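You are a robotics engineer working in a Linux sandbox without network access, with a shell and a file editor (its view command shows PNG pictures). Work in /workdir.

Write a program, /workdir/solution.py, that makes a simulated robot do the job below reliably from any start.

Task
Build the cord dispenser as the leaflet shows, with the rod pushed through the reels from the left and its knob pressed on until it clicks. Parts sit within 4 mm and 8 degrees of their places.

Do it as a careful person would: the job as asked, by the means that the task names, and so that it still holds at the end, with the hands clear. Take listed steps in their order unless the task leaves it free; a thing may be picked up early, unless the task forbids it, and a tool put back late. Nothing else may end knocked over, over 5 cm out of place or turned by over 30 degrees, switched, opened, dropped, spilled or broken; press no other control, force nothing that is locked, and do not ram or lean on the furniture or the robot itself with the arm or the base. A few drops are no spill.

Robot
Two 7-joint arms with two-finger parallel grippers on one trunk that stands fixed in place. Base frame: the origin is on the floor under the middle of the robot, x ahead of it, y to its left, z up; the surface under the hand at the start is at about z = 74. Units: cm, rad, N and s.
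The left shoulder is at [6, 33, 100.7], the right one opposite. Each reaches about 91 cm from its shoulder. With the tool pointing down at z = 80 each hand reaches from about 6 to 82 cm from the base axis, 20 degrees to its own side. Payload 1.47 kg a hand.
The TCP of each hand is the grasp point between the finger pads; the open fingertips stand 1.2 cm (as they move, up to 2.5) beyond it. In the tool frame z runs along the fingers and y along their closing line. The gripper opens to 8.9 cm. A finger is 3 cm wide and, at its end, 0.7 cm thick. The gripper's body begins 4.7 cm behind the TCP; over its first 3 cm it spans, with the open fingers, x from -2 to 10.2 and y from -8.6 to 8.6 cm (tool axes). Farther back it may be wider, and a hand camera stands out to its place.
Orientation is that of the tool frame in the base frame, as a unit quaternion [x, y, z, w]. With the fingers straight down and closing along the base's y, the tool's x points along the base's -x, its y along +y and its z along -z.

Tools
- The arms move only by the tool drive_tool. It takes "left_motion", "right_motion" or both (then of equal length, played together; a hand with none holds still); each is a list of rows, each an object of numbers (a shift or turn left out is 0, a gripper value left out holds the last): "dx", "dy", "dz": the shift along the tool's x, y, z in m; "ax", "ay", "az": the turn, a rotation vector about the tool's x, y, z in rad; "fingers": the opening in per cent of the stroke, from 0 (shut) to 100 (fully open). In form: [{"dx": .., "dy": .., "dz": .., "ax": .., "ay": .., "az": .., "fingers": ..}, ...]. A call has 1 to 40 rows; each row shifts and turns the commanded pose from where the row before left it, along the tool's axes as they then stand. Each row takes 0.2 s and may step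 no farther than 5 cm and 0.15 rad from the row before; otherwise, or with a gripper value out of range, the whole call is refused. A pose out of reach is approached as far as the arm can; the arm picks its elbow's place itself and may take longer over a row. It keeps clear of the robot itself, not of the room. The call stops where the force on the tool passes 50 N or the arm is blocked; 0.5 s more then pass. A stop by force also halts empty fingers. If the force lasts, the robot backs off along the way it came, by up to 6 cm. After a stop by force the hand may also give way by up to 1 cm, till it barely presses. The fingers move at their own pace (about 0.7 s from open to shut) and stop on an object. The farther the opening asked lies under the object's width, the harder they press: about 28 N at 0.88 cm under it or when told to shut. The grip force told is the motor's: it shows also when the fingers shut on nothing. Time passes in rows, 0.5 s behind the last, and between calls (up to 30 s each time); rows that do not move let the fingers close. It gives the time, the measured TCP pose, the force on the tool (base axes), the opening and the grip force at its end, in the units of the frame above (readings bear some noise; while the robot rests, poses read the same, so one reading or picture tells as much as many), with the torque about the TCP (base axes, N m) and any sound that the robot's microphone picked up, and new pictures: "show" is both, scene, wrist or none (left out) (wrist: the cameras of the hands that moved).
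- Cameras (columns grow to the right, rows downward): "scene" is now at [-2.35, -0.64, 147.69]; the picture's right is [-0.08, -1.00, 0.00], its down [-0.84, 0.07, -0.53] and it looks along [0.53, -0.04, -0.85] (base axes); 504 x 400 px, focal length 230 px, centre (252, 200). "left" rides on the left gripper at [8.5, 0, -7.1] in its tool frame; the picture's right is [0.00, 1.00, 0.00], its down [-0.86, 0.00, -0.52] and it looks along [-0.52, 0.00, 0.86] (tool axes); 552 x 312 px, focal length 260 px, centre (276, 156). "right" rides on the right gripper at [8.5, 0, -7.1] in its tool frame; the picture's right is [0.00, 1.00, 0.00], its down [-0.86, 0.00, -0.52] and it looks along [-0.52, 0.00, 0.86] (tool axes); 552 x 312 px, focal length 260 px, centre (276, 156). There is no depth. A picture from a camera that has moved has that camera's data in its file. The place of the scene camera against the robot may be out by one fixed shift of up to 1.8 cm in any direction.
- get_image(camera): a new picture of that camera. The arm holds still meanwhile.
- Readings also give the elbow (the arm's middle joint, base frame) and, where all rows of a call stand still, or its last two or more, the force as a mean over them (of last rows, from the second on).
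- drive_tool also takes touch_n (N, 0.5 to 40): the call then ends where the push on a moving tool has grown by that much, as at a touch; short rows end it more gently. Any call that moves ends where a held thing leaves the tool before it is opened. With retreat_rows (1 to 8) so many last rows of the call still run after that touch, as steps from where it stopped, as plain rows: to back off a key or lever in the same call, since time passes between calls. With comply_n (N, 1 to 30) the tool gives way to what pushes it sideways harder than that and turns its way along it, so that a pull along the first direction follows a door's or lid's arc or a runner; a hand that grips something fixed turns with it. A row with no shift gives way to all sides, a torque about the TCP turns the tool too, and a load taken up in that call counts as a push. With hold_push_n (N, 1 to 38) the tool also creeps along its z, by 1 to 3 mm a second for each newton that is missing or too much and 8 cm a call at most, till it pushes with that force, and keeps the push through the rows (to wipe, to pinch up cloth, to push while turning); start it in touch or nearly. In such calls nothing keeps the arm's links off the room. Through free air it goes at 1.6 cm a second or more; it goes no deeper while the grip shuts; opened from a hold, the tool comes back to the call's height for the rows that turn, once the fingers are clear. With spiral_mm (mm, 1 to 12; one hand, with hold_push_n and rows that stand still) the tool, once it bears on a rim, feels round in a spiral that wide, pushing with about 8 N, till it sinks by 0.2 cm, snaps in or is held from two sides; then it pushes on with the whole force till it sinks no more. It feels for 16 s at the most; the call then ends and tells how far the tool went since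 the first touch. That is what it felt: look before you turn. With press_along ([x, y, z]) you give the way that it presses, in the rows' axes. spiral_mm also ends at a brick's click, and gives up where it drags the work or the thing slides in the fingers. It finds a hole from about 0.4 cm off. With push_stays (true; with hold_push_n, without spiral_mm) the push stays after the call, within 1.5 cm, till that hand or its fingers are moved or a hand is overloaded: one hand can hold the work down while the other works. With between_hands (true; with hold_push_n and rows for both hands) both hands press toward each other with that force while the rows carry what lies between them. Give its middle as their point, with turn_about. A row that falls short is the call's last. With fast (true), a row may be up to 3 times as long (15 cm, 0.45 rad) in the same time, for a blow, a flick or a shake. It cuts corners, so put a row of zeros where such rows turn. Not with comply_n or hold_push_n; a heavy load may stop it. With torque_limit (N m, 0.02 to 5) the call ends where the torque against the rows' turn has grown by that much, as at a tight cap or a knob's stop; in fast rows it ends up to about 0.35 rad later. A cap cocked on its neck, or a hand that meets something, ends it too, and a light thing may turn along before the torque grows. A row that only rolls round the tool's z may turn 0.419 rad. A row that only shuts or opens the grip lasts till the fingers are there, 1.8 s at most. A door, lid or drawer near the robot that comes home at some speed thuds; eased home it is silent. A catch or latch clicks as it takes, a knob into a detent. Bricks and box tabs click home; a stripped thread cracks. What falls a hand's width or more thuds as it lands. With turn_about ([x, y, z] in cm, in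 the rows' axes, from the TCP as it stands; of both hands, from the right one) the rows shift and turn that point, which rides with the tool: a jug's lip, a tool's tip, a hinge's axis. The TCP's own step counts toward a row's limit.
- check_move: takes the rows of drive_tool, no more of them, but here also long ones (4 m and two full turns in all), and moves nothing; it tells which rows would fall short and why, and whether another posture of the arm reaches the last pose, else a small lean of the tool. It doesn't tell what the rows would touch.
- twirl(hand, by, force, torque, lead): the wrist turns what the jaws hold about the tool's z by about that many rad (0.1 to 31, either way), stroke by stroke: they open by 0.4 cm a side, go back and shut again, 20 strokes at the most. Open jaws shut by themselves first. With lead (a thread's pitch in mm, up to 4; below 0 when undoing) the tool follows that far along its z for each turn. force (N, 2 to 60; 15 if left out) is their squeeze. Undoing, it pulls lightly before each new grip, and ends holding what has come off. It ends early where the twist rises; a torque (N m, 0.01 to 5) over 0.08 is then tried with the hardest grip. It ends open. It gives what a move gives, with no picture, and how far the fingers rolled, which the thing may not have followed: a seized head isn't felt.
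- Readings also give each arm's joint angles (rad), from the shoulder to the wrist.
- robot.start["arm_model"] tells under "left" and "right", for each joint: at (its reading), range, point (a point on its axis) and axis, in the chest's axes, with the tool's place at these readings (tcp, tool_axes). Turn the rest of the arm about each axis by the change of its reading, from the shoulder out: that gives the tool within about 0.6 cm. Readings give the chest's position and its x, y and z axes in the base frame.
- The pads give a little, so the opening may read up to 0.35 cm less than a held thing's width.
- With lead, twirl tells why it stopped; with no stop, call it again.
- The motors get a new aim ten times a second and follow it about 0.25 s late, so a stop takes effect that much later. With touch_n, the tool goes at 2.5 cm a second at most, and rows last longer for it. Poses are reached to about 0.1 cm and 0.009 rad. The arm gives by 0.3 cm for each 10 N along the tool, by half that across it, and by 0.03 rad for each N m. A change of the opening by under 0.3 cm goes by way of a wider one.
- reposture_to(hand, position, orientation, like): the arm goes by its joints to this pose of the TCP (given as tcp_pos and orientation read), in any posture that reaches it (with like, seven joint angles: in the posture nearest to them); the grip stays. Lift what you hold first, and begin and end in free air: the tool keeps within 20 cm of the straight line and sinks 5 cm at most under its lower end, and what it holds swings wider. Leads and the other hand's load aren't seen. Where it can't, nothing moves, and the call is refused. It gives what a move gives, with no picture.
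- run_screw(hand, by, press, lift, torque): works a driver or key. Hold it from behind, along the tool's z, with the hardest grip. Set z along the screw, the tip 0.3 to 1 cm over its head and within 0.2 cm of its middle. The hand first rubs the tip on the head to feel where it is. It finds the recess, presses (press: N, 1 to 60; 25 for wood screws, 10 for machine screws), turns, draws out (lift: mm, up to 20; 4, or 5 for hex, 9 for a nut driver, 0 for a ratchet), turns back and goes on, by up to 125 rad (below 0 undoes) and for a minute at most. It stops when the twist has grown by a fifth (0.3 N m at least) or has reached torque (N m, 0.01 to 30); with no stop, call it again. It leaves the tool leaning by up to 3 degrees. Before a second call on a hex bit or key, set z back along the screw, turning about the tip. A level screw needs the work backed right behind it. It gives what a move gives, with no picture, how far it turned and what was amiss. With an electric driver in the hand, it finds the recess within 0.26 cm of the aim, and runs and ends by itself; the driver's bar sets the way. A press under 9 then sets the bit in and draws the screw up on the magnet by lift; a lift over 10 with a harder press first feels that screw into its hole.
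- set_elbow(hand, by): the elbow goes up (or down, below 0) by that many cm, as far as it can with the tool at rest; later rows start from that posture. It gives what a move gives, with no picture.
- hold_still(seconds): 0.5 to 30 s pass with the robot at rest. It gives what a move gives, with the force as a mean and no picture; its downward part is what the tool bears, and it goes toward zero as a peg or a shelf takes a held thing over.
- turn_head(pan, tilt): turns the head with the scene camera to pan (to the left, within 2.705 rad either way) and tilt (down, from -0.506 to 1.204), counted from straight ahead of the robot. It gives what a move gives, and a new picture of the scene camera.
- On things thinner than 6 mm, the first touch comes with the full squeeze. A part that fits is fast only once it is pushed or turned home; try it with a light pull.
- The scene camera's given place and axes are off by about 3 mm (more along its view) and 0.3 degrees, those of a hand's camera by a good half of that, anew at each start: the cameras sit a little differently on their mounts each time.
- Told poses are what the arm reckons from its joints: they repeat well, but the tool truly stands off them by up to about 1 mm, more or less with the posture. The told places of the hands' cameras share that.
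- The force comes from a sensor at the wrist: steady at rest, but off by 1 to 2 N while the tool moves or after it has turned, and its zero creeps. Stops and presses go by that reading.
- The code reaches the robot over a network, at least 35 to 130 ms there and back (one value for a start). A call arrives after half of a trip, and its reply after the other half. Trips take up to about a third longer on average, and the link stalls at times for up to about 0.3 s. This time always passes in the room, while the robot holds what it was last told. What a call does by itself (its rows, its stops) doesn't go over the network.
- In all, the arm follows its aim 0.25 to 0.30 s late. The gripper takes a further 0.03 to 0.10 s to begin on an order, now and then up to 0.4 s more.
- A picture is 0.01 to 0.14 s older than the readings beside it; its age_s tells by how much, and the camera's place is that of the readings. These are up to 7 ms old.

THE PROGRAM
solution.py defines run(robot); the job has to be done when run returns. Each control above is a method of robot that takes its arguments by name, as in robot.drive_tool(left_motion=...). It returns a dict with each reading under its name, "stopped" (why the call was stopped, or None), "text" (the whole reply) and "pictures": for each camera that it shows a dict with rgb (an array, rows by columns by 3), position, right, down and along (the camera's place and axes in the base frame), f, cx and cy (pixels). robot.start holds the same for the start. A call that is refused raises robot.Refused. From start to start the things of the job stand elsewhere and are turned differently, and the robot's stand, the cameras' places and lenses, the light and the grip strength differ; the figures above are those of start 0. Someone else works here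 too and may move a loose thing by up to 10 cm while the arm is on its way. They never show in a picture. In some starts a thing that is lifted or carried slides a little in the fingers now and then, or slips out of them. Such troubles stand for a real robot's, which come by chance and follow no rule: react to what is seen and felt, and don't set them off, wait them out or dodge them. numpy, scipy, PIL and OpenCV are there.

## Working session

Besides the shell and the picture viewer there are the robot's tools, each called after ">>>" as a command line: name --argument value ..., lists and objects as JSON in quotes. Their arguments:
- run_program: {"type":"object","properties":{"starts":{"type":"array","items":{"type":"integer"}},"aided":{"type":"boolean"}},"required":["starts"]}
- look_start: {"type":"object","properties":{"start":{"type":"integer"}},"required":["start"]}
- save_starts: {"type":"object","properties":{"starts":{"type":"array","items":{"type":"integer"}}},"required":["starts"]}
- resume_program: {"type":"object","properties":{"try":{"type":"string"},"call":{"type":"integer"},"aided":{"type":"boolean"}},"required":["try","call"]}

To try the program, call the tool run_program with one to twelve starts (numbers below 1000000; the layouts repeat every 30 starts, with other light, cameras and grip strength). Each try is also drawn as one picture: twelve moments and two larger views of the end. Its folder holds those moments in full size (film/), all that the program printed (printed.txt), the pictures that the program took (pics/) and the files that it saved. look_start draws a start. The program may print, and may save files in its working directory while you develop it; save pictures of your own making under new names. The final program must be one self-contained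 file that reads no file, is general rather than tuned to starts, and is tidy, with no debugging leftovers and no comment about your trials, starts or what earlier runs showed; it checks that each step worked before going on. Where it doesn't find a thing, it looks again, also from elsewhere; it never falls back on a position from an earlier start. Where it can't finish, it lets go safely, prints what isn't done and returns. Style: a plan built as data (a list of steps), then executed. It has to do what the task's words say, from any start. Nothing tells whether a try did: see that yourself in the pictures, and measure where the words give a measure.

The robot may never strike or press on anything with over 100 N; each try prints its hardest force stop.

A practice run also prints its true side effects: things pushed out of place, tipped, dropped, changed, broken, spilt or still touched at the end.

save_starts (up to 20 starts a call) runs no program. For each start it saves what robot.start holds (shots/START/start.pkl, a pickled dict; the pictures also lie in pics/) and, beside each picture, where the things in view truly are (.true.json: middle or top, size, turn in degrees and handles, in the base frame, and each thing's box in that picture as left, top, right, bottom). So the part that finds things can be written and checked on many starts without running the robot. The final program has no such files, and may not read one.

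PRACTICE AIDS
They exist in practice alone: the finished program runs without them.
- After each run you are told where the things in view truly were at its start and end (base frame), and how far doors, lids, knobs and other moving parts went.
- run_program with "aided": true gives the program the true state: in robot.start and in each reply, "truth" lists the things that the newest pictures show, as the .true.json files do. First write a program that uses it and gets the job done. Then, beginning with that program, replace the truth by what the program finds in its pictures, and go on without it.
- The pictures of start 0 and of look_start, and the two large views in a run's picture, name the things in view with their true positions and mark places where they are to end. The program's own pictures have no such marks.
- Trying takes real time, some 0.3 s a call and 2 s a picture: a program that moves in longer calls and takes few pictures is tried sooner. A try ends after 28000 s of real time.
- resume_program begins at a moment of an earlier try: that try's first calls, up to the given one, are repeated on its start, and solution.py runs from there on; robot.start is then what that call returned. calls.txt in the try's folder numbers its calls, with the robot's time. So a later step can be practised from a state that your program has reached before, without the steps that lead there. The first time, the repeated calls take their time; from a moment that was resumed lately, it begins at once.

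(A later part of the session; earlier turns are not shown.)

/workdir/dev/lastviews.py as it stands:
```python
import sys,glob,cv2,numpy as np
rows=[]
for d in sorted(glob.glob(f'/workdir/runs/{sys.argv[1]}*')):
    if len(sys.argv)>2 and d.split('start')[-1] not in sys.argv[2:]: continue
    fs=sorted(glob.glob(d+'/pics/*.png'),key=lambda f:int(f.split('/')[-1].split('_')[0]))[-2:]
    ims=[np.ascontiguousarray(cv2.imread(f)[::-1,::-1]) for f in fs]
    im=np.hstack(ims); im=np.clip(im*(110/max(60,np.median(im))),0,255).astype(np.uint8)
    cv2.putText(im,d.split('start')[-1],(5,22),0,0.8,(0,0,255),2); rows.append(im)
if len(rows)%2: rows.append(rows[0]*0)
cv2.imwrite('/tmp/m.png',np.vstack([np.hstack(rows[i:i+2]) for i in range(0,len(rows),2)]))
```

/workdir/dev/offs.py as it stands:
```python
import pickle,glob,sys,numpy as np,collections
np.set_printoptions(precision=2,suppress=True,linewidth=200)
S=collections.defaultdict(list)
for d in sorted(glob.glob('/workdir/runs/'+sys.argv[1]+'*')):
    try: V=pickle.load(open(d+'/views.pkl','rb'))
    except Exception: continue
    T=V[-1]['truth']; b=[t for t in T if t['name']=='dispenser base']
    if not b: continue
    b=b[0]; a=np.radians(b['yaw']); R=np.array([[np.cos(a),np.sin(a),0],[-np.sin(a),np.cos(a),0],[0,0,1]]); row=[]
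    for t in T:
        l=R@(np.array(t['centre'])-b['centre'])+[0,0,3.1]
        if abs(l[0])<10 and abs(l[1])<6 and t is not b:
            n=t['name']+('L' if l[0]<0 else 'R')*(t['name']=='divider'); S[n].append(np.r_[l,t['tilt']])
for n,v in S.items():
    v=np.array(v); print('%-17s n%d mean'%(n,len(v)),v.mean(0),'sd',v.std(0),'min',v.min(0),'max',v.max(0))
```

View /tmp/m.png

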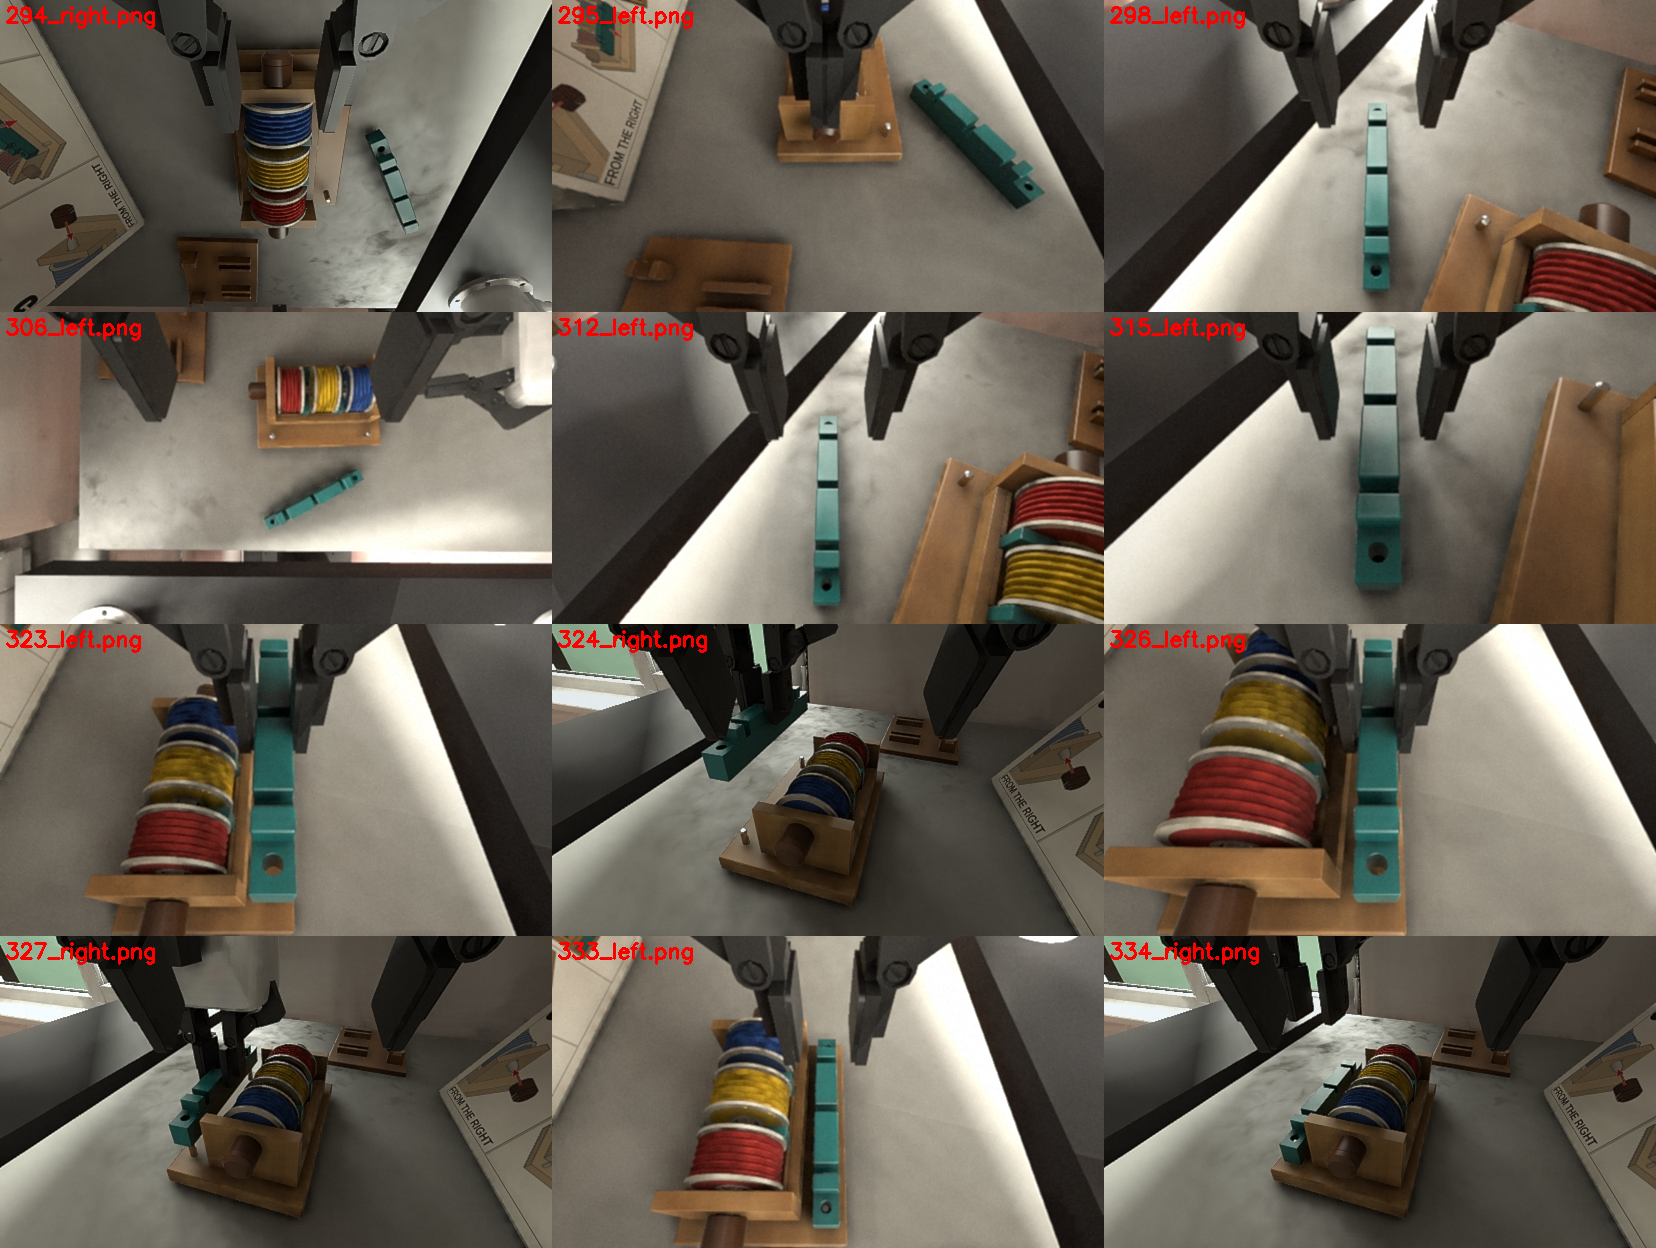

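>>> run_program --starts '[1012,1013,1014,1015,1016,1017,1018,1019,1020,1021,1022,1023]' --aided false

```text
start 1012: the program ran to its end; ended at 513 s after 288 calls; force stops 0; side effects: none; picture: runs/038_start1012/film.png
truly, at the start (base frame, cm): dispenser base middle [46.9, 3.9, 77.1], turned -94.0 degrees; divider middle [49.2, 26.5, 76.6], turned -88.0 degrees; divider middle [49.5, 19.5, 76.6], turned -88.0 degrees; red cord reel middle [39.0, -27.6, 75.5], turned -111.0 degrees; yellow cord reel middle [65.2, -17.5, 75.5], turned -78.0 degrees; blue cord reel middle [33.5, -4.4, 75.5], turned -100.0 degrees; reel rod middle [55.3, 24.4, 76.7], turned 2.0 degrees; cord comb middle [36.0, 26.7, 75.5], turned -155.0 degrees; rod knob middle [57.0, -33.4, 75.1], turned 48.0 degrees; parts rest middle [51.6, 23.1, 75.4], turned -88.0 degrees; yellow sample case middle [45.0, -42.5, 74.8], turned -6.0 degrees; leaflet middle [72.9, 11.6, 87.3], turned -103.0 degrees; green sample case middle [57.0, -49.5, 74.8], turned 5.0 degrees; brown mailer left inner wall middle [43.7, -53.6, 74.1], turned to 0.0 degrees (shut 90.0, open 0.0); brown mailer left wall top middle [43.7, -57.0, 74.1], turned to 0.0 degrees (shut 90.0, open 0.0)
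truly, at the end (base frame, cm): dispenser base middle [46.7, 3.7, 77.1], turned -95.0 degrees; divider middle [48.0, 5.7, 77.4], turned -95.0 degrees; divider middle [47.6, 1.4, 77.4], turned -95.0 degrees; red cord reel middle [48.2, 7.6, 78.7], turned 175.0 degrees; yellow cord reel middle [47.8, 3.5, 78.7], turned 175.0 degrees; blue cord reel middle [47.4, -0.7, 78.7], turned 175.0 degrees; reel rod middle [47.9, 3.9, 78.9], turned -5.0 degrees; cord comb middle [42.4, 4.1, 77.1], turned -95.0 degrees; rod knob middle [47.1, -4.6, 78.9], turned 175.0 degrees; parts rest middle [51.6, 23.1, 75.4], turned -88.0 degrees; yellow sample case middle [45.0, -42.5, 74.8], turned -6.0 degrees; leaflet middle [72.9, 11.6, 87.3], turned -103.0 degrees; brown mailer left inner wall middle [43.7, -53.6, 74.1], turned to 0.0 degrees (shut 90.0, open 0.0); brown mailer left wall top middle [43.7, -57.0, 74.1], turned to 0.0 degrees (shut 90.0, open 0.0); brown mailer left outer wall middle [43.7, -60.5, 74.1], turned to -0.0 degrees (shut 90.0, open 0.0); brown mailer left front ear middle [35.2, -61.6, 74.1], turned to -0.0 degrees (shut 90.0, open 0.0)
truly, parts that move: brown mailer left inner wall turns from 90 (shut) to 0 (open) degrees: 0 at the start, 0 to 0 on the way, 0 at the end; brown mailer left wall top turns from 90 (shut) to 0 (open) degrees: 0 at the start, 0 to 0 on the way, 0 at the end; brown mailer left outer wall turns from 90 (shut) to 0 (open) degrees: -0 at the start, -0 to -0 on the way, -0 at the end; brown mailer left lid wing turns from 90 (shut) to 0 (open) degrees: 0 at the start, 0 to 0 on the way, 0 at the end; brown mailer left back ear turns from 90 (shut) to 0 (open) degrees: 0 at the start, 0 to 0 on the way, 0 at the end; brown mailer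 left front ear turns from 90 (shut) to 0 (open) degrees: -0 at the start, -0 to -0 on the way, -0 at the end

start 1013: the program ran to its end; ended at 486 s after 300 calls; force stops 0; side effects: none; picture: runs/038_start1013/film.png
truly, at the start (base frame, cm): dispenser base middle [48.5, 2.2, 77.1], turned 23.0 degrees; divider middle [44.7, 27.9, 76.6], turned -85.0 degrees; divider middle [45.4, 20.9, 76.6], turned -85.0 degrees; red cord reel middle [48.0, -33.4, 75.5], turned -65.0 degrees; yellow cord reel middle [63.0, -25.1, 75.5], turned 176.0 degrees; blue cord reel middle [52.1, -16.8, 75.5], turned -103.0 degrees; reel rod middle [50.9, 26.1, 76.7], turned 5.0 degrees; cord comb middle [34.4, -8.7, 75.5], turned -78.0 degrees; rod knob middle [59.3, -36.2, 75.1], turned -117.0 degrees; parts rest middle [47.3, 24.6, 75.4], turned -85.0 degrees; leaflet middle [70.9, 1.8, 87.3], turned -89.0 degrees; yellow sample case middle [50.0, -42.5, 74.8], turned -6.0 degrees
truly, at the end (base frame, cm): dispenser base middle [48.4, 1.6, 77.1], turned -90.0 degrees; divider middle [49.6, 3.7, 77.4], turned -90.0 degrees; divider middle [49.6, -0.6, 77.4], turned -90.0 degrees; red cord reel middle [49.6, 5.6, 78.7], turned -180.0 degrees; yellow cord reel middle [49.6, 1.3, 78.7], turned 0.0 degrees; blue cord reel middle [49.6, -2.9, 78.7], turned -180.0 degrees; reel rod middle [49.6, 1.9, 78.9], turned 0.0 degrees; cord comb middle [44.1, 1.6, 77.1], turned -90.0 degrees; rod knob middle [49.6, -6.6, 78.9], turned 0.0 degrees; parts rest middle [47.3, 24.6, 75.4], turned -85.0 degrees; yellow sample case middle [50.0, -42.5, 74.8], turned -6.0 degrees; brown mailer left inner wall middle [48.7, -53.6, 74.1], turned to 0.0 degrees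 (shut 90.0, open 0.0); leaflet middle [70.9, 1.8, 87.3], turned -89.0 degrees; brown mailer left wall top middle [48.7, -57.0, 74.1], turned to 0.0 degrees (shut 90.0, open 0.0); brown mailer left front ear middle [40.3, -61.6, 74.1], turned to -0.0 degrees (shut 90.0, open 0.0); green sample case middle [62.0, -49.5, 74.8], turned 5.0 degrees
truly, parts that move: brown mailer left inner wall turns from 90 (shut) to 0 (open) degrees: 0 at the start, 0 to 0 on the way, 0 at the end; brown mailer left wall top turns from 90 (shut) to 0 (open) degrees: 0 at the start, 0 to 0 on the way, 0 at the end; brown mailer left outer wall turns from 90 (shut) to 0 (open) degrees: -0 at the start, -0 to -0 on the way, -0 at the end; brown mailer left front ear turns from 90 (shut) to 0 (open) degrees: -0 at the start, -0 to -0 on the way, -0 at the end; brown mailer left back ear turns from 90 (shut) to 0 (open) degrees: 0 at the start, 0 to 0 on the way, 0 at the end; brown mailer left lid wing turns from 90 (shut) to 0 (open) degrees: 0 at the start, 0 to 0 on the way, 0 at the end

start 1014: the program ran to its end; ended at 549 s after 311 calls; force stops 0; side effects: none; picture: runs/038_start1014/film.png
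truly, at the start (base frame, cm): dispenser base middle [50.1, 8.8, 77.1], turned -83.0 degrees; divider middle [54.5, 35.2, 76.6], turned -61.0 degrees; divider middle [57.8, 29.0, 76.6], turned -61.0 degrees; red cord reel middle [42.9, -16.2, 75.5], turned 5.0 degrees; yellow cord reel middle [58.0, -15.4, 75.5], turned 70.0 degrees; blue cord reel middle [41.4, -6.1, 75.5], turned -76.0 degrees; reel rod middle [60.9, 35.9, 76.7], turned 28.0 degrees; cord comb middle [38.0, 22.1, 75.5], turned 103.0 degrees; rod knob middle [43.8, -25.2, 75.1], turned 110.0 degrees; parts rest middle [58.1, 33.2, 75.4], turned -61.0 degrees; yellow sample case middle [50.0, -32.5, 74.8], turned -6.0 degrees; brown mailer left inner wall middle [48.7, -43.6, 74.1], turned to 0.0 degrees (shut 90.0, open 0.0); green sample case middle [62.0, -39.5, 74.8], turned 5.0 degrees; brown mailer left wall top middle [48.7, -47.0, 74.1], turned to 0.0 degrees (shut 90.0, open 0.0)
truly, at the end (base frame, cm): dispenser base middle [50.3, 8.9, 77.1], turned -84.0 degrees; divider middle [51.2, 11.1, 77.4], turned -84.0 degrees; divider middle [51.6, 6.9, 77.4], turned -84.0 degrees; red cord reel middle [51.0, 13.0, 78.7], turned 6.0 degrees; yellow cord reel middle [51.5, 8.8, 78.7], turned 6.0 degrees; blue cord reel middle [51.9, 4.7, 78.7], turned 6.0 degrees; reel rod middle [51.4, 9.3, 78.9], turned 6.0 degrees; cord comb middle [46.1, 8.5, 77.1], turned 96.0 degrees; rod knob middle [52.3, 0.9, 78.9], turned 6.0 degrees; yellow sample case middle [50.0, -32.5, 74.8], turned -6.0 degrees; parts rest middle [58.1, 33.1, 75.4], turned -61.0 degrees; brown mailer left inner wall middle [48.7, -43.6, 74.1], turned to 0.0 degrees (shut 90.0, open 0.0); brown mailer left front ear middle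 [40.3, -51.6, 74.1], turned to -0.0 degrees (shut 90.0, open 0.0); brown mailer left outer wall middle [48.7, -50.5, 74.1], turned to -0.0 degrees (shut 90.0, open 0.0); green sample case middle [62.0, -39.5, 74.8], turned 5.0 degrees; brown mailer front wall middle [40.2, -63.5, 74.1], turned to 0.0 degrees (shut 90.0, open 0.0)
truly, parts that move: brown mailer left inner wall turns from 90 (shut) to 0 (open) degrees: 0 at the start, 0 to 0 on the way, 0 at the end; brown mailer left wall top turns from 90 (shut) to 0 (open) degrees: 0 at the start, 0 to 0 on the way, 0 at the end; brown mailer left outer wall turns from 90 (shut) to 0 (open) degrees: -0 at the start, -0 to -0 on the way, -0 at the end; brown mailer left back ear turns from 90 (shut) to 0 (open) degrees: 0 at the start, 0 to 0 on the way, 0 at the end; brown mailer left front ear turns from 90 (shut) to 0 (open) degrees: -0 at the start, -0 to -0 on the way, -0 at the end; brown mailer front wall turns from 90 (shut) to 0 (open) degrees: 0 at the start, 0 to 0 on the way, 0 at the end
Trouble on the way to 'knob on the rod': a part slipped out of the fingers.

start 1015: the program ran to its end; ended at 542 s after 300 calls; force stops 0; side effects: none; picture: runs/038_start1015/film.png
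truly, at the start (base frame, cm): dispenser base middle [57.9, -5.5, 77.1], turned 9.0 degrees; divider middle [48.5, 28.2, 76.6], turned -70.0 degrees; divider middle [50.9, 21.7, 76.6], turned -70.0 degrees; red cord reel middle [36.4, -30.9, 75.5], turned -25.0 degrees; yellow cord reel middle [58.3, -22.7, 75.5], turned -135.0 degrees; blue cord reel middle [40.4, -8.7, 75.5], turned 81.0 degrees; reel rod middle [55.0, 28.0, 76.7], turned 20.0 degrees; cord comb middle [48.6, 6.7, 75.5], turned 20.0 degrees; rod knob middle [66.9, -29.1, 75.1], turned -180.0 degrees; yellow sample case middle [50.0, -42.5, 74.8], turned -6.0 degrees; parts rest middle [51.8, 25.7, 75.4], turned -70.0 degrees
truly, at the end (base frame, cm): dispenser base middle [57.9, -5.6, 77.1], turned -90.0 degrees; divider middle [59.1, -3.5, 77.4], turned -90.0 degrees; divider middle [59.1, -7.8, 77.4], turned -90.0 degrees; red cord reel middle [59.1, -1.6, 78.7], turned 0.0 degrees; yellow cord reel middle [59.1, -5.9, 78.7], turned -180.0 degrees; blue cord reel middle [59.1, -10.1, 78.7], turned 0.0 degrees; reel rod middle [59.1, -5.3, 78.9], turned 0.0 degrees; cord comb middle [53.7, -5.6, 77.1], turned 91.0 degrees; rod knob middle [59.1, -13.8, 78.9], turned -180.0 degrees; parts rest middle [51.7, 25.7, 75.4], turned -70.0 degrees; yellow sample case middle [50.0, -42.5, 74.8], turned -6.0 degrees; brown mailer left inner wall middle [48.7, -53.6, 74.1], turned to 0.0 degrees (shut 90.0, open 0.0); brown mailer left front ear middle [40.3, -61.6, 74.1], turned to -0.0 degrees (shut 90.0, open 0.0); brown mailer left outer wall middle [48.7, -60.5, 74.1], turned to -0.0 degrees (shut 90.0, open 0.0); brown mailer left back ear middle [57.1, -61.6, 74.1], turned to 0.0 degrees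 (shut 90.0, open 0.0)
truly, parts that move: brown mailer left inner wall turns from 90 (shut) to 0 (open) degrees: 0 at the start, 0 to 0 on the way, 0 at the end; brown mailer left front ear turns from 90 (shut) to 0 (open) degrees: -0 at the start, -0 to -0 on the way, -0 at the end; brown mailer left outer wall turns from 90 (shut) to 0 (open) degrees: -0 at the start, -0 to -0 on the way, -0 at the end; brown mailer left back ear turns from 90 (shut) to 0 (open) degrees: 0 at the start, 0 to 0 on the way, 0 at the end; brown mailer left lid wing turns from 90 (shut) to 0 (open) degrees: 0 at the start, 0 to 0 on the way, 0 at the end; brown mailer left wall top turns from 90 (shut) to 0 (open) degrees: 0 at the start, 0 to 0 on the way, 0 at the end

start 1016: the program ran to its end; ended at 531 s after 296 calls; force stops 0; side effects: none; picture: runs/038_start1016/film.png
truly, at the start (base frame, cm): dispenser base middle [48.0, -2.6, 77.1], turned -13.0 degrees; divider middle [38.1, 25.7, 76.6], turned -113.0 degrees; divider middle [35.3, 19.3, 76.6], turned -113.0 degrees; red cord reel middle [43.2, -34.8, 75.5], turned 6.0 degrees; yellow cord reel middle [47.8, -16.7, 75.5], turned -154.0 degrees; blue cord reel middle [31.4, -15.7, 75.5], turned -133.0 degrees; reel rod middle [42.7, 21.2, 76.7], turned -23.0 degrees; cord comb middle [28.3, 4.4, 75.5], turned 141.0 degrees; rod knob middle [55.8, -15.6, 75.1], turned 91.0 degrees; parts rest middle [38.8, 21.6, 75.4], turned -113.0 degrees; leaflet middle [71.8, -2.7, 87.3], turned -98.0 degrees; yellow sample case middle [40.0, -42.5, 74.8], turned -6.0 degrees; green sample case middle [52.0, -49.5, 74.8], turned 5.0 degrees; brown mailer left inner wall middle [38.7, -53.6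, 74.1], turned to 0.0 degrees (shut 90.0, open 0.0); brown mailer left wall top middle [38.7, -57.0, 74.1], turned to 0.0 degrees (shut 90.0, open 0.0)
truly, at the end (base frame, cm): dispenser base middle [47.9, -0.5, 77.1], turned -90.0 degrees; divider middle [49.1, 1.6, 77.4], turned -90.0 degrees; divider middle [49.1, -2.6, 77.4], turned -90.0 degrees; red cord reel middle [49.1, 3.5, 78.7], turned 0.0 degrees; yellow cord reel middle [49.1, -0.7, 78.7], turned 180.0 degrees; blue cord reel middle [49.1, -4.9, 78.7], turned 180.0 degrees; reel rod middle [49.1, -0.2, 78.9], turned 0.0 degrees; cord comb middle [43.8, -0.5, 77.1], turned -90.0 degrees; rod knob middle [49.1, -8.7, 78.9], turned 0.0 degrees; parts rest middle [38.8, 21.7, 75.4], turned -113.0 degrees; yellow sample case middle [40.0, -42.5, 74.8], turned -6.0 degrees; brown mailer left inner wall middle [38.7, -53.6, 74.1], turned to 0.0 degrees (shut 90.0, open 0.0); brown mailer left wall top middle [38.7, -57.0, 74.1], turned to 0.0 degrees (shut 90.0, open 0.0); brown mailer left outer wall middle [38.7, -60.5, 74.1], turned to -0.0 degrees (shut 90.0, open 0.0); leaflet middle [71.8, -2.7, 87.3], turned -98.0 degrees; brown mailer left front ear middle [30.3, -61.6, 74.1], turned to -0.0 degrees (shut 90.0, open 0.0)
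truly, parts that move: brown mailer left inner wall turns from 90 (shut) to 0 (open) degrees: 0 at the start, 0 to 0 on the way, 0 at the end; brown mailer left wall top turns from 90 (shut) to 0 (open) degrees: 0 at the start, 0 to 0 on the way, 0 at the end; brown mailer left outer wall turns from 90 (shut) to 0 (open) degrees: -0 at the start, -0 to -0 on the way, -0 at the end; brown mailer left back ear turns from 90 (shut) to 0 (open) degrees: 0 at the start, 0 to 0 on the way, 0 at the end; brown mailer left front ear turns from 90 (shut) to 0 (open) degrees: -0 at the start, -0 to -0 on the way, -0 at the end

start 1017: the program ran to its end; ended at 537 s after 306 calls; force stops 0; side effects: none; picture: runs/038_start1017/film.png
truly, at the start (base frame, cm): dispenser base middle [44.6, 1.3, 77.1], turned -93.0 degrees; divider middle [39.5, 34.8, 76.6], turned -97.0 degrees; divider middle [38.6, 27.9, 76.6], turned -97.0 degrees; red cord reel middle [32.0, -24.6, 75.5], turned 41.0 degrees; yellow cord reel middle [53.1, -15.6, 75.5], turned 103.0 degrees; blue cord reel middle [42.4, -16.1, 75.5], turned 71.0 degrees; reel rod middle [45.2, 31.7, 76.7], turned -7.0 degrees; cord comb middle [28.9, 6.0, 75.5], turned 75.0 degrees; rod knob middle [53.3, -26.3, 75.1], turned -169.0 degrees; leaflet middle [64.6, 13.3, 87.3], turned -96.0 degrees; parts rest middle [41.3, 31.1, 75.4], turned -97.0 degrees; yellow sample case middle [40.0, -37.5, 74.8], turned -6.0 degrees
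truly, at the end (base frame, cm): dispenser base middle [43.0, 1.3, 77.1], turned -104.0 degrees; divider middle [44.6, 3.1, 77.4], turned -104.0 degrees; divider middle [43.6, -1.0, 77.4], turned -104.0 degrees; red cord reel middle [45.0, 5.0, 78.7], turned -14.0 degrees; yellow cord reel middle [44.0, 0.8, 78.7], turned 166.0 degrees; blue cord reel middle [43.0, -3.2, 78.7], turned -14.0 degrees; reel rod middle [44.2, 1.4, 78.9], turned -14.0 degrees; cord comb middle [38.8, 2.3, 77.1], turned 77.0 degrees; rod knob middle [42.2, -6.9, 78.9], turned 166.0 degrees; yellow sample case middle [40.0, -37.5, 74.8], turned -6.0 degrees; parts rest middle [41.3, 31.1, 75.4], turned -97.0 degrees; leaflet middle [64.6, 13.3, 87.3], turned -96.0 degrees; brown mailer left inner wall middle [38.7, -48.6, 74.1], turned to 0.0 degrees (shut 90.0, open 0.0); green sample case middle [52.0, -44.5, 74.8], turned 5.0 degrees; brown mailer left wall top middle [38.7, -52.0, 74.1], turned to 0.0 degrees (shut 90.0, open 0.0); brown mailer left outer wall middle [38.7, -55.5, 74.1], turned to -0.0 degrees (shut 90.0, open 0.0)
truly, parts that move: brown mailer left inner wall turns from 90 (shut) to 0 (open) degrees: 0 at the start, 0 to 0 on the way, 0 at the end; brown mailer left wall top turns from 90 (shut) to 0 (open) degrees: 0 at the start, 0 to 0 on the way, 0 at the end; brown mailer left outer wall turns from 90 (shut) to 0 (open) degrees: -0 at the start, -0 to -0 on the way, -0 at the end; brown mailer left front ear turns from 90 (shut) to 0 (open) degrees: -0 at the start, -0 to -0 on the way, -0 at the end; brown mailer left back ear turns from 90 (shut) to 0 (open) degrees: 0 at the start, 0 to 0 on the way, 0 at the end

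start 1018: the program ran to its end; ended at 712 s after 397 calls; force stops 0; side effects: none; picture: runs/038_start1018/film.png
truly, at the start (base frame, cm): dispenser base middle [40.7, 2.5, 77.1], turned 78.0 degrees; divider middle [29.2, 27.3, 76.6], turned -79.0 degrees; divider middle [30.5, 20.4, 76.6], turned -79.0 degrees; red cord reel middle [45.6, -29.0, 75.5], turned 76.0 degrees; yellow cord reel middle [44.5, -19.7, 75.5], turned 19.0 degrees; blue cord reel middle [32.1, -21.8, 75.5], turned -83.0 degrees; reel rod middle [35.5, 26.1, 76.7], turned 10.0 degrees; cord comb middle [40.3, -10.0, 75.5], turned 178.0 degrees; rod knob middle [37.8, -15.3, 75.1], turned -168.0 degrees; parts rest middle [32.0, 24.3, 75.4], turned -79.0 degrees; yellow sample case middle [40.0, -42.5, 74.8], turned -6.0 degrees; leaflet middle [73.2, -2.9, 87.3], turned -76.0 degrees; green sample case middle [52.0, -49.5, 74.8], turned 5.0 degrees
truly, at the end (base frame, cm): dispenser base middle [46.6, 6.2, 77.1], turned -90.0 degrees; divider middle [47.8, 8.3, 77.4], turned -90.0 degrees; divider middle [47.8, 4.1, 77.4], turned -90.0 degrees; red cord reel middle [47.8, 10.2, 78.7], turned 180.0 degrees; yellow cord reel middle [47.8, 6.0, 78.7], turned 0.0 degrees; blue cord reel middle [47.8, 1.9, 78.7], turned 180.0 degrees; reel rod middle [47.8, 6.5, 78.9], turned 0.0 degrees; cord comb middle [42.4, 6.2, 77.1], turned 90.0 degrees; rod knob middle [47.8, -2.0, 78.9], turned 180.0 degrees; parts rest middle [31.9, 24.3, 75.4], turned -79.0 degrees; yellow sample case middle [40.0, -42.5, 74.8], turned -6.0 degrees; brown mailer left inner wall middle [38.7, -53.6, 74.1], turned to 0.0 degrees (shut 90.0, open 0.0); green sample case middle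 [52.0, -49.5, 74.8], turned 5.0 degrees; brown mailer left wall top middle [38.7, -57.0, 74.1], turned to 0.0 degrees (shut 90.0, open 0.0); brown mailer left outer wall middle [38.7, -60.5, 74.1], turned to -0.0 degrees (shut 90.0, open 0.0); brown mailer left front ear middle [30.3, -61.6, 74.1], turned to -0.0 degrees (shut 90.0, open 0.0)
truly, parts that move: brown mailer left inner wall turns from 90 (shut) to 0 (open) degrees: 0 at the start, 0 to 0 on the way, 0 at the end; brown mailer left wall top turns from 90 (shut) to 0 (open) degrees: 0 at the start, 0 to 0 on the way, 0 at the end; brown mailer left outer wall turns from 90 (shut) to 0 (open) degrees: -0 at the start, -0 to -0 on the way, -0 at the end; brown mailer left front ear turns from 90 (shut) to 0 (open) degrees: -0 at the start, -0 to -0 on the way, -0 at the end
Trouble on the way to 'first divider in its slot': a part slipped out of the fingers.
Trouble on the way to 'first divider in its slot': a part slipped out of the fingers.

start 1019: the program ran to its end; ended at 498 s after 291 calls; force stops 0; side effects: none; picture: runs/038_start1019/film.png
truly, at the start (base frame, cm): dispenser base middle [45.2, -0.5, 77.1], turned -90.0 degrees; divider middle [33.6, 27.1, 76.6], turned -100.0 degrees; divider middle [32.4, 20.2, 76.6], turned -100.0 degrees; red cord reel middle [46.8, -32.8, 75.5], turned 161.0 degrees; yellow cord reel middle [51.2, -15.9, 75.5], turned -108.0 degrees; blue cord reel middle [31.9, -23.8, 75.5], turned 114.0 degrees; reel rod middle [39.1, 23.7, 76.7], turned -10.0 degrees; cord comb middle [29.2, -9.6, 75.5], turned -67.0 degrees; rod knob middle [43.7, -18.2, 75.1], turned -49.0 degrees; parts rest middle [35.2, 23.3, 75.4], turned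 -100.0 degrees; leaflet middle [73.1, 4.5, 87.3], turned -98.0 degrees
truly, at the end (base frame, cm): dispenser base middle [45.3, -0.5, 77.1], turned -91.0 degrees; divider middle [46.5, 1.7, 77.4], turned -91.0 degrees; divider middle [46.4, -2.6, 77.4], turned -91.0 degrees; red cord reel middle [46.5, 3.6, 78.7], turned 179.0 degrees; yellow cord reel middle [46.4, -0.7, 78.7], turned -1.0 degrees; blue cord reel middle [46.3, -4.8, 78.7], turned -1.0 degrees; reel rod middle [46.4, -0.2, 78.9], turned -1.0 degrees; cord comb middle [41.1, -0.4, 77.1], turned -91.0 degrees; rod knob middle [46.3, -8.7, 78.9], turned -1.0 degrees; parts rest middle [35.1, 23.3, 75.4], turned -100.0 degrees; yellow sample case middle [40.0, -42.5, 74.8], turned -6.0 degrees; brown mailer left inner wall middle [38.7, -53.6, 74.1], turned to 0.0 degrees (shut 90.0, open 0.0); green sample case middle [52.0, -49.5, 74.8], turned 5.0 degrees; brown mailer left wall top middle [38.7, -57.0, 74.1], turned to 0.0 degrees (shut 90.0, open 0.0); leaflet middle [73.1, 4.5, 87.3], turned -98.0 degrees; brown mailer left outer wall middle [38.7, -60.5, 74.1], turned to -0.0 degrees (shut 90.0, open 0.0)
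truly, parts that move: brown mailer left inner wall turns from 90 (shut) to 0 (open) degrees: 0 at the start, 0 to 0 on the way, 0 at the end; brown mailer left wall top turns from 90 (shut) to 0 (open) degrees: 0 at the start, 0 to 0 on the way, 0 at the end; brown mailer left outer wall turns from 90 (shut) to 0 (open) degrees: -0 at the start, -0 to -0 on the way, -0 at the end; brown mailer left back ear turns from 90 (shut) to 0 (open) degrees: 0 at the start, 0 to 0 on the way, 0 at the end; brown mailer left lid wing turns from 90 (shut) to 0 (open) degrees: 0 at the start, 0 to 0 on the way, 0 at the end

start 1020: the program ran to its end; ended at 523 s after 296 calls; force stops 0; side effects: none; picture: runs/038_start1020/film.png
truly, at the start (base frame, cm): dispenser base middle [53.6, -3.4, 77.1], turned 90.0 degrees; divider middle [42.1, 25.4, 76.6], turned -93.0 degrees; divider middle [41.7, 18.4, 76.6], turned -93.0 degrees; red cord reel middle [34.4, -35.7, 75.5], turned -68.0 degrees; yellow cord reel middle [44.5, -20.8, 75.5], turned -84.0 degrees; blue cord reel middle [37.7, -11.2, 75.5], turned -90.0 degrees; reel rod middle [48.0, 22.7, 76.7], turned -3.0 degrees; cord comb middle [30.4, 0.9, 75.5], turned 109.0 degrees; rod knob middle [55.9, -22.0, 75.1], turned -111.0 degrees; parts rest middle [44.2, 21.8, 75.4], turned -93.0 degrees; leaflet middle [78.2, 2.7, 87.3], turned -84.0 degrees; yellow sample case middle [45.0, -42.5, 74.8], turned -6.0 degrees
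truly, at the end (base frame, cm): dispenser base middle [53.7, -3.9, 77.1], turned -89.0 degrees; divider middle [54.8, -1.8, 77.4], turned -89.0 degrees; divider middle [54.9, -6.1, 77.4], turned -89.0 degrees; red cord reel middle [54.8, 0.1, 78.7], turned 1.0 degrees; yellow cord reel middle [54.9, -4.1, 78.7], turned -179.0 degrees; blue cord reel middle [54.9, -8.3, 78.7], turned 1.0 degrees; reel rod middle [54.9, -3.5, 78.9], turned 1.0 degrees; cord comb middle [49.5, -3.9, 77.1], turned 91.0 degrees; rod knob middle [55.0, -12.0, 78.9], turned -179.0 degrees; parts rest middle [44.1, 21.8, 75.4], turned -93.0 degrees; yellow sample case middle [45.0, -42.5, 74.8], turned -6.0 degrees; brown mailer left inner wall middle [43.7, -53.6, 74.1], turned to 0.0 degrees (shut 90.0, open 0.0); brown mailer left wall top middle [43.7, -57.0, 74.1], turned to 0.0 degrees (shut 90.0, open 0.0); green sample case middle [57.0, -49.5, 74.8], turned 5.0 degrees; brown mailer left outer wall middle [43.7, -60.5, 74.1], turned to -0.0 degrees (shut 90.0, open 0.0); brown mailer left front ear middle [35.3, -61.6, 74.1], turned to -0.0 degrees (shut 90.0, open 0.0)
truly, parts that move: brown mailer left inner wall turns from 90 (shut) to 0 (open) degrees: 0 at the start, 0 to 0 on the way, 0 at the end; brown mailer left wall top turns from 90 (shut) to 0 (open) degrees: 0 at the start, 0 to 0 on the way, 0 at the end; brown mailer left outer wall turns from 90 (shut) to 0 (open) degrees: -0 at the start, -0 to -0 on the way, -0 at the end; brown mailer left front ear turns from 90 (shut) to 0 (open) degrees: -0 at the start, -0 to -0 on the way, -0 at the end; brown mailer left back ear turns from 90 (shut) to 0 (open) degrees: 0 at the start, 0 to 0 on the way, 0 at the end

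start 1021: the program ran to its end; ended at 541 s after 318 calls; force stops 0; side effects: none; picture: runs/038_start1021/film.png
truly, at the start (base frame, cm): dispenser base middle [52.8, 0.4, 77.1], turned -48.0 degrees; divider middle [44.9, 29.1, 76.6], turned -129.0 degrees; divider middle [40.5, 23.6, 76.6], turned -129.0 degrees; red cord reel middle [37.9, -18.6, 75.5], turned 32.0 degrees; yellow cord reel middle [62.8, -17.0, 75.5], turned -77.0 degrees; blue cord reel middle [53.4, -18.5, 75.5], turned 63.0 degrees; reel rod middle [48.1, 23.5, 76.7], turned -39.0 degrees; cord comb middle [32.7, -1.7, 75.5], turned -79.0 degrees; rod knob middle [63.6, -24.4, 75.1], turned 42.0 degrees; parts rest middle [44.5, 24.9, 75.4], turned -129.0 degrees
truly, at the end (base frame, cm): dispenser base middle [52.9, -0.2, 77.1], turned -90.0 degrees; divider middle [54.1, 1.9, 77.4], turned -90.0 degrees; divider middle [54.1, -2.4, 77.4], turned -90.0 degrees; red cord reel middle [54.1, 3.8, 78.7], turned 0.0 degrees; yellow cord reel middle [54.0, -0.5, 78.7], turned 180.0 degrees; blue cord reel middle [54.0, -4.7, 78.7], turned 0.0 degrees; reel rod middle [54.1, 0.1, 78.9], turned 0.0 degrees; cord comb middle [48.7, -0.2, 77.1], turned -90.0 degrees; parts rest middle [44.4, 24.9, 75.4], turned -129.0 degrees; yellow sample case middle [50.0, -42.5, 74.8], turned -6.0 degrees; brown mailer left inner wall middle [48.7, -53.6, 74.1], turned to 0.0 degrees (shut 90.0, open 0.0); brown mailer left front ear middle [40.3, -61.6, 74.1], turned to -0.0 degrees (shut 90.0, open 0.0); green sample case middle [62.0, -49.5, 74.8], turned 5.0 degrees; brown mailer left outer wall middle [48.7, -60.5, 74.1], turned to -0.0 degrees (shut 90.0, open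 0.0); brown mailer left back ear middle [57.1, -61.6, 74.1], turned to 0.0 degrees (shut 90.0, open 0.0)
truly, parts that move: brown mailer left inner wall turns from 90 (shut) to 0 (open) degrees: 0 at the start, 0 to 0 on the way, 0 at the end; brown mailer left wall top turns from 90 (shut) to 0 (open) degrees: 0 at the start, 0 to 0 on the way, 0 at the end; brown mailer left outer wall turns from 90 (shut) to 0 (open) degrees: -0 at the start, -0 to -0 on the way, -0 at the end; brown mailer left front ear turns from 90 (shut) to 0 (open) degrees: -0 at the start, -0 to -0 on the way, -0 at the end; brown mailer left back ear turns from 90 (shut) to 0 (open) degrees: 0 at the start, 0 to 0 on the way, 0 at the end; brown mailer left lid wing turns from 90 (shut) to 0 (open) degrees: 0 at the start, 0 to 0 on the way, 0 at the end
Trouble on the way to 'comb on its pins': the comb is not between the fingers.

start 1022: the program ran to its end; ended at 869 s after 475 calls; force stops 0; side effects: none; picture: runs/038_start1022/film.png
truly, at the start (base frame, cm): dispenser base middle [57.0, 4.6, 77.1], turned 25.0 degrees; divider middle [45.2, 28.8, 76.6], turned -117.0 degrees; divider middle [42.0, 22.5, 76.6], turned -117.0 degrees; red cord reel middle [44.3, -25.6, 75.5], turned -117.0 degrees; yellow cord reel middle [68.6, -18.3, 75.5], turned -126.0 degrees; blue cord reel middle [46.4, -8.9, 75.5], turned 81.0 degrees; reel rod middle [49.4, 23.9, 76.7], turned -27.0 degrees; cord comb middle [59.6, -14.9, 75.5], turned -70.0 degrees; rod knob middle [61.9, -33.4, 75.1], turned -180.0 degrees; parts rest middle [45.6, 24.6, 75.4], turned -117.0 degrees; yellow sample case middle [55.0, -37.5, 74.8], turned -6.0 degrees
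truly, at the end (base frame, cm): dispenser base middle [59.2, 7.8, 77.1], turned -81.0 degrees; divider middle [60.0, 10.1, 77.4], turned -81.0 degrees; divider middle [60.6, 5.9, 77.4], turned -81.0 degrees; red cord reel middle [59.7, 12.0, 78.7], turned -171.0 degrees; yellow cord reel middle [60.3, 7.7, 78.7], turned -171.0 degrees; blue cord reel middle [61.0, 3.6, 78.7], turned 9.0 degrees; reel rod middle [60.2, 8.3, 78.9], turned 9.0 degrees; cord comb middle [55.0, 7.2, 77.1], turned -81.0 degrees; parts rest middle [45.5, 24.7, 75.4], turned -117.0 degrees; yellow sample case middle [55.0, -37.5, 74.8], turned -6.0 degrees; brown mailer left inner wall middle [53.7, -48.6, 74.1], turned to 0.0 degrees (shut 90.0, open 0.0); brown mailer left front ear middle [45.3, -56.6, 74.1], turned to -0.0 degrees (shut 90.0, open 0.0); brown mailer left outer wall middle [53.7, -55.5, 74.1], turned to -0.0 degrees (shut 90.0, open 0.0); green sample case middle [67.0, -44.5, 74.8], turned 5.0 degrees; brown mailer left back ear middle [62.1, -56.6, 74.1], turned to 0.0 degrees (shut 90.0, open 0.0)
truly, parts that move: brown mailer left inner wall turns from 90 (shut) to 0 (open) degrees: 0 at the start, 0 to 0 on the way, 0 at the end; brown mailer left wall top turns from 90 (shut) to 0 (open) degrees: 0 at the start, 0 to 0 on the way, 0 at the end; brown mailer left outer wall turns from 90 (shut) to 0 (open) degrees: -0 at the start, -0 to -0 on the way, -0 at the end; brown mailer left front ear turns from 90 (shut) to 0 (open) degrees: -0 at the start, -0 to -0 on the way, -0 at the end; brown mailer left back ear turns from 90 (shut) to 0 (open) degrees: 0 at the start, 0 to 0 on the way, 0 at the end
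Trouble on the way to 'knob on the rod': a part slipped out of the fingers.
Trouble on the way to 'knob on the rod': the knob does not go on the rod.
Trouble on the way to 'knob on the rod': the knob does not go on the rod.

start 1023: the program ran to its end; ended at 633 s after 340 calls; force stops 0; side effects: none; picture: runs/038_start1023/film.png
truly, at the start (base frame, cm): dispenser base middle [44.2, -3.2, 77.1], turned -92.0 degrees; divider middle [39.1, 23.6, 76.6], turned -88.0 degrees; divider middle [39.3, 16.6, 76.6], turned -88.0 degrees; red cord reel middle [39.4, -28.5, 75.5], turned 61.0 degrees; yellow cord reel middle [57.9, -18.4, 75.5], turned 24.0 degrees; blue cord reel middle [36.1, -18.0, 75.5], turned 56.0 degrees; reel rod middle [45.1, 21.4, 76.7], turned 2.0 degrees; cord comb middle [30.6, 20.3, 75.5], turned -95.0 degrees; rod knob middle [50.1, -20.1, 75.1], turned -11.0 degrees; parts rest middle [41.4, 20.1, 75.4], turned -88.0 degrees; leaflet middle [75.9, 6.9, 87.3], turned -87.0 degrees; yellow sample case middle [45.0, -37.5, 74.8], turned -6.0 degrees
truly, at the end (base frame, cm): dispenser base middle [44.1, -3.4, 77.1], turned -92.0 degrees; divider middle [45.4, -1.3, 77.4], turned -92.0 degrees; divider middle [45.2, -5.6, 77.4], turned -92.0 degrees; red cord reel middle [45.4, 0.6, 78.7], turned 178.0 degrees; yellow cord reel middle [45.3, -3.7, 78.7], turned -2.0 degrees; blue cord reel middle [45.1, -7.7, 78.7], turned -2.0 degrees; reel rod middle [45.3, -3.0, 78.9], turned -2.0 degrees; cord comb middle [39.9, -3.2, 77.1], turned -92.0 degrees; rod knob middle [45.0, -11.5, 78.9], turned -2.0 degrees; parts rest middle [41.4, 20.1, 75.4], turned -88.0 degrees; yellow sample case middle [45.0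, -37.5, 74.8], turned -6.0 degrees; brown mailer left inner wall middle [43.7, -48.6, 74.1], turned to 0.0 degrees (shut 90.0, open 0.0); brown mailer left wall top middle [43.7, -52.0, 74.1], turned to 0.0 degrees (shut 90.0, open 0.0); green sample case middle [57.0, -44.5, 74.8], turned 5.0 degrees; brown mailer left outer wall middle [43.7, -55.5, 74.1], turned to -0.0 degrees (shut 90.0, open 0.0); brown mailer left front ear middle [35.3, -56.6, 74.1], turned to -0.0 degrees (shut 90.0, open 0.0)
truly, parts that move: brown mailer left inner wall turns from 90 (shut) to 0 (open) degrees: 0 at the start, 0 to 0 on the way, 0 at the end; brown mailer left wall top turns from 90 (shut) to 0 (open) degrees: 0 at the start, 0 to 0 on the way, 0 at the end; brown mailer left outer wall turns from 90 (shut) to 0 (open) degrees: -0 at the start, -0 to -0 on the way, -0 at the end; brown mailer left front ear turns from 90 (shut) to 0 (open) degrees: -0 at the start, -0 to -0 on the way, -0 at the end; brown mailer left back ear turns from 90 (shut) to 0 (open) degrees: 0 at the start, 0 to 0 on the way, 0 at the end
Trouble on the way to 'first divider in its slot': a part slipped out of the fingers.
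Trouble on the way to 'comb on its pins': a part slipped out of the fingers.
```

```bash
cd /workdir; cmp solution.py /tmp/solution_037.py && echo same
grep -l "Not done" runs/03[78]*/printed.txt; python dev/lastviews.py 038
```

```text
same
```

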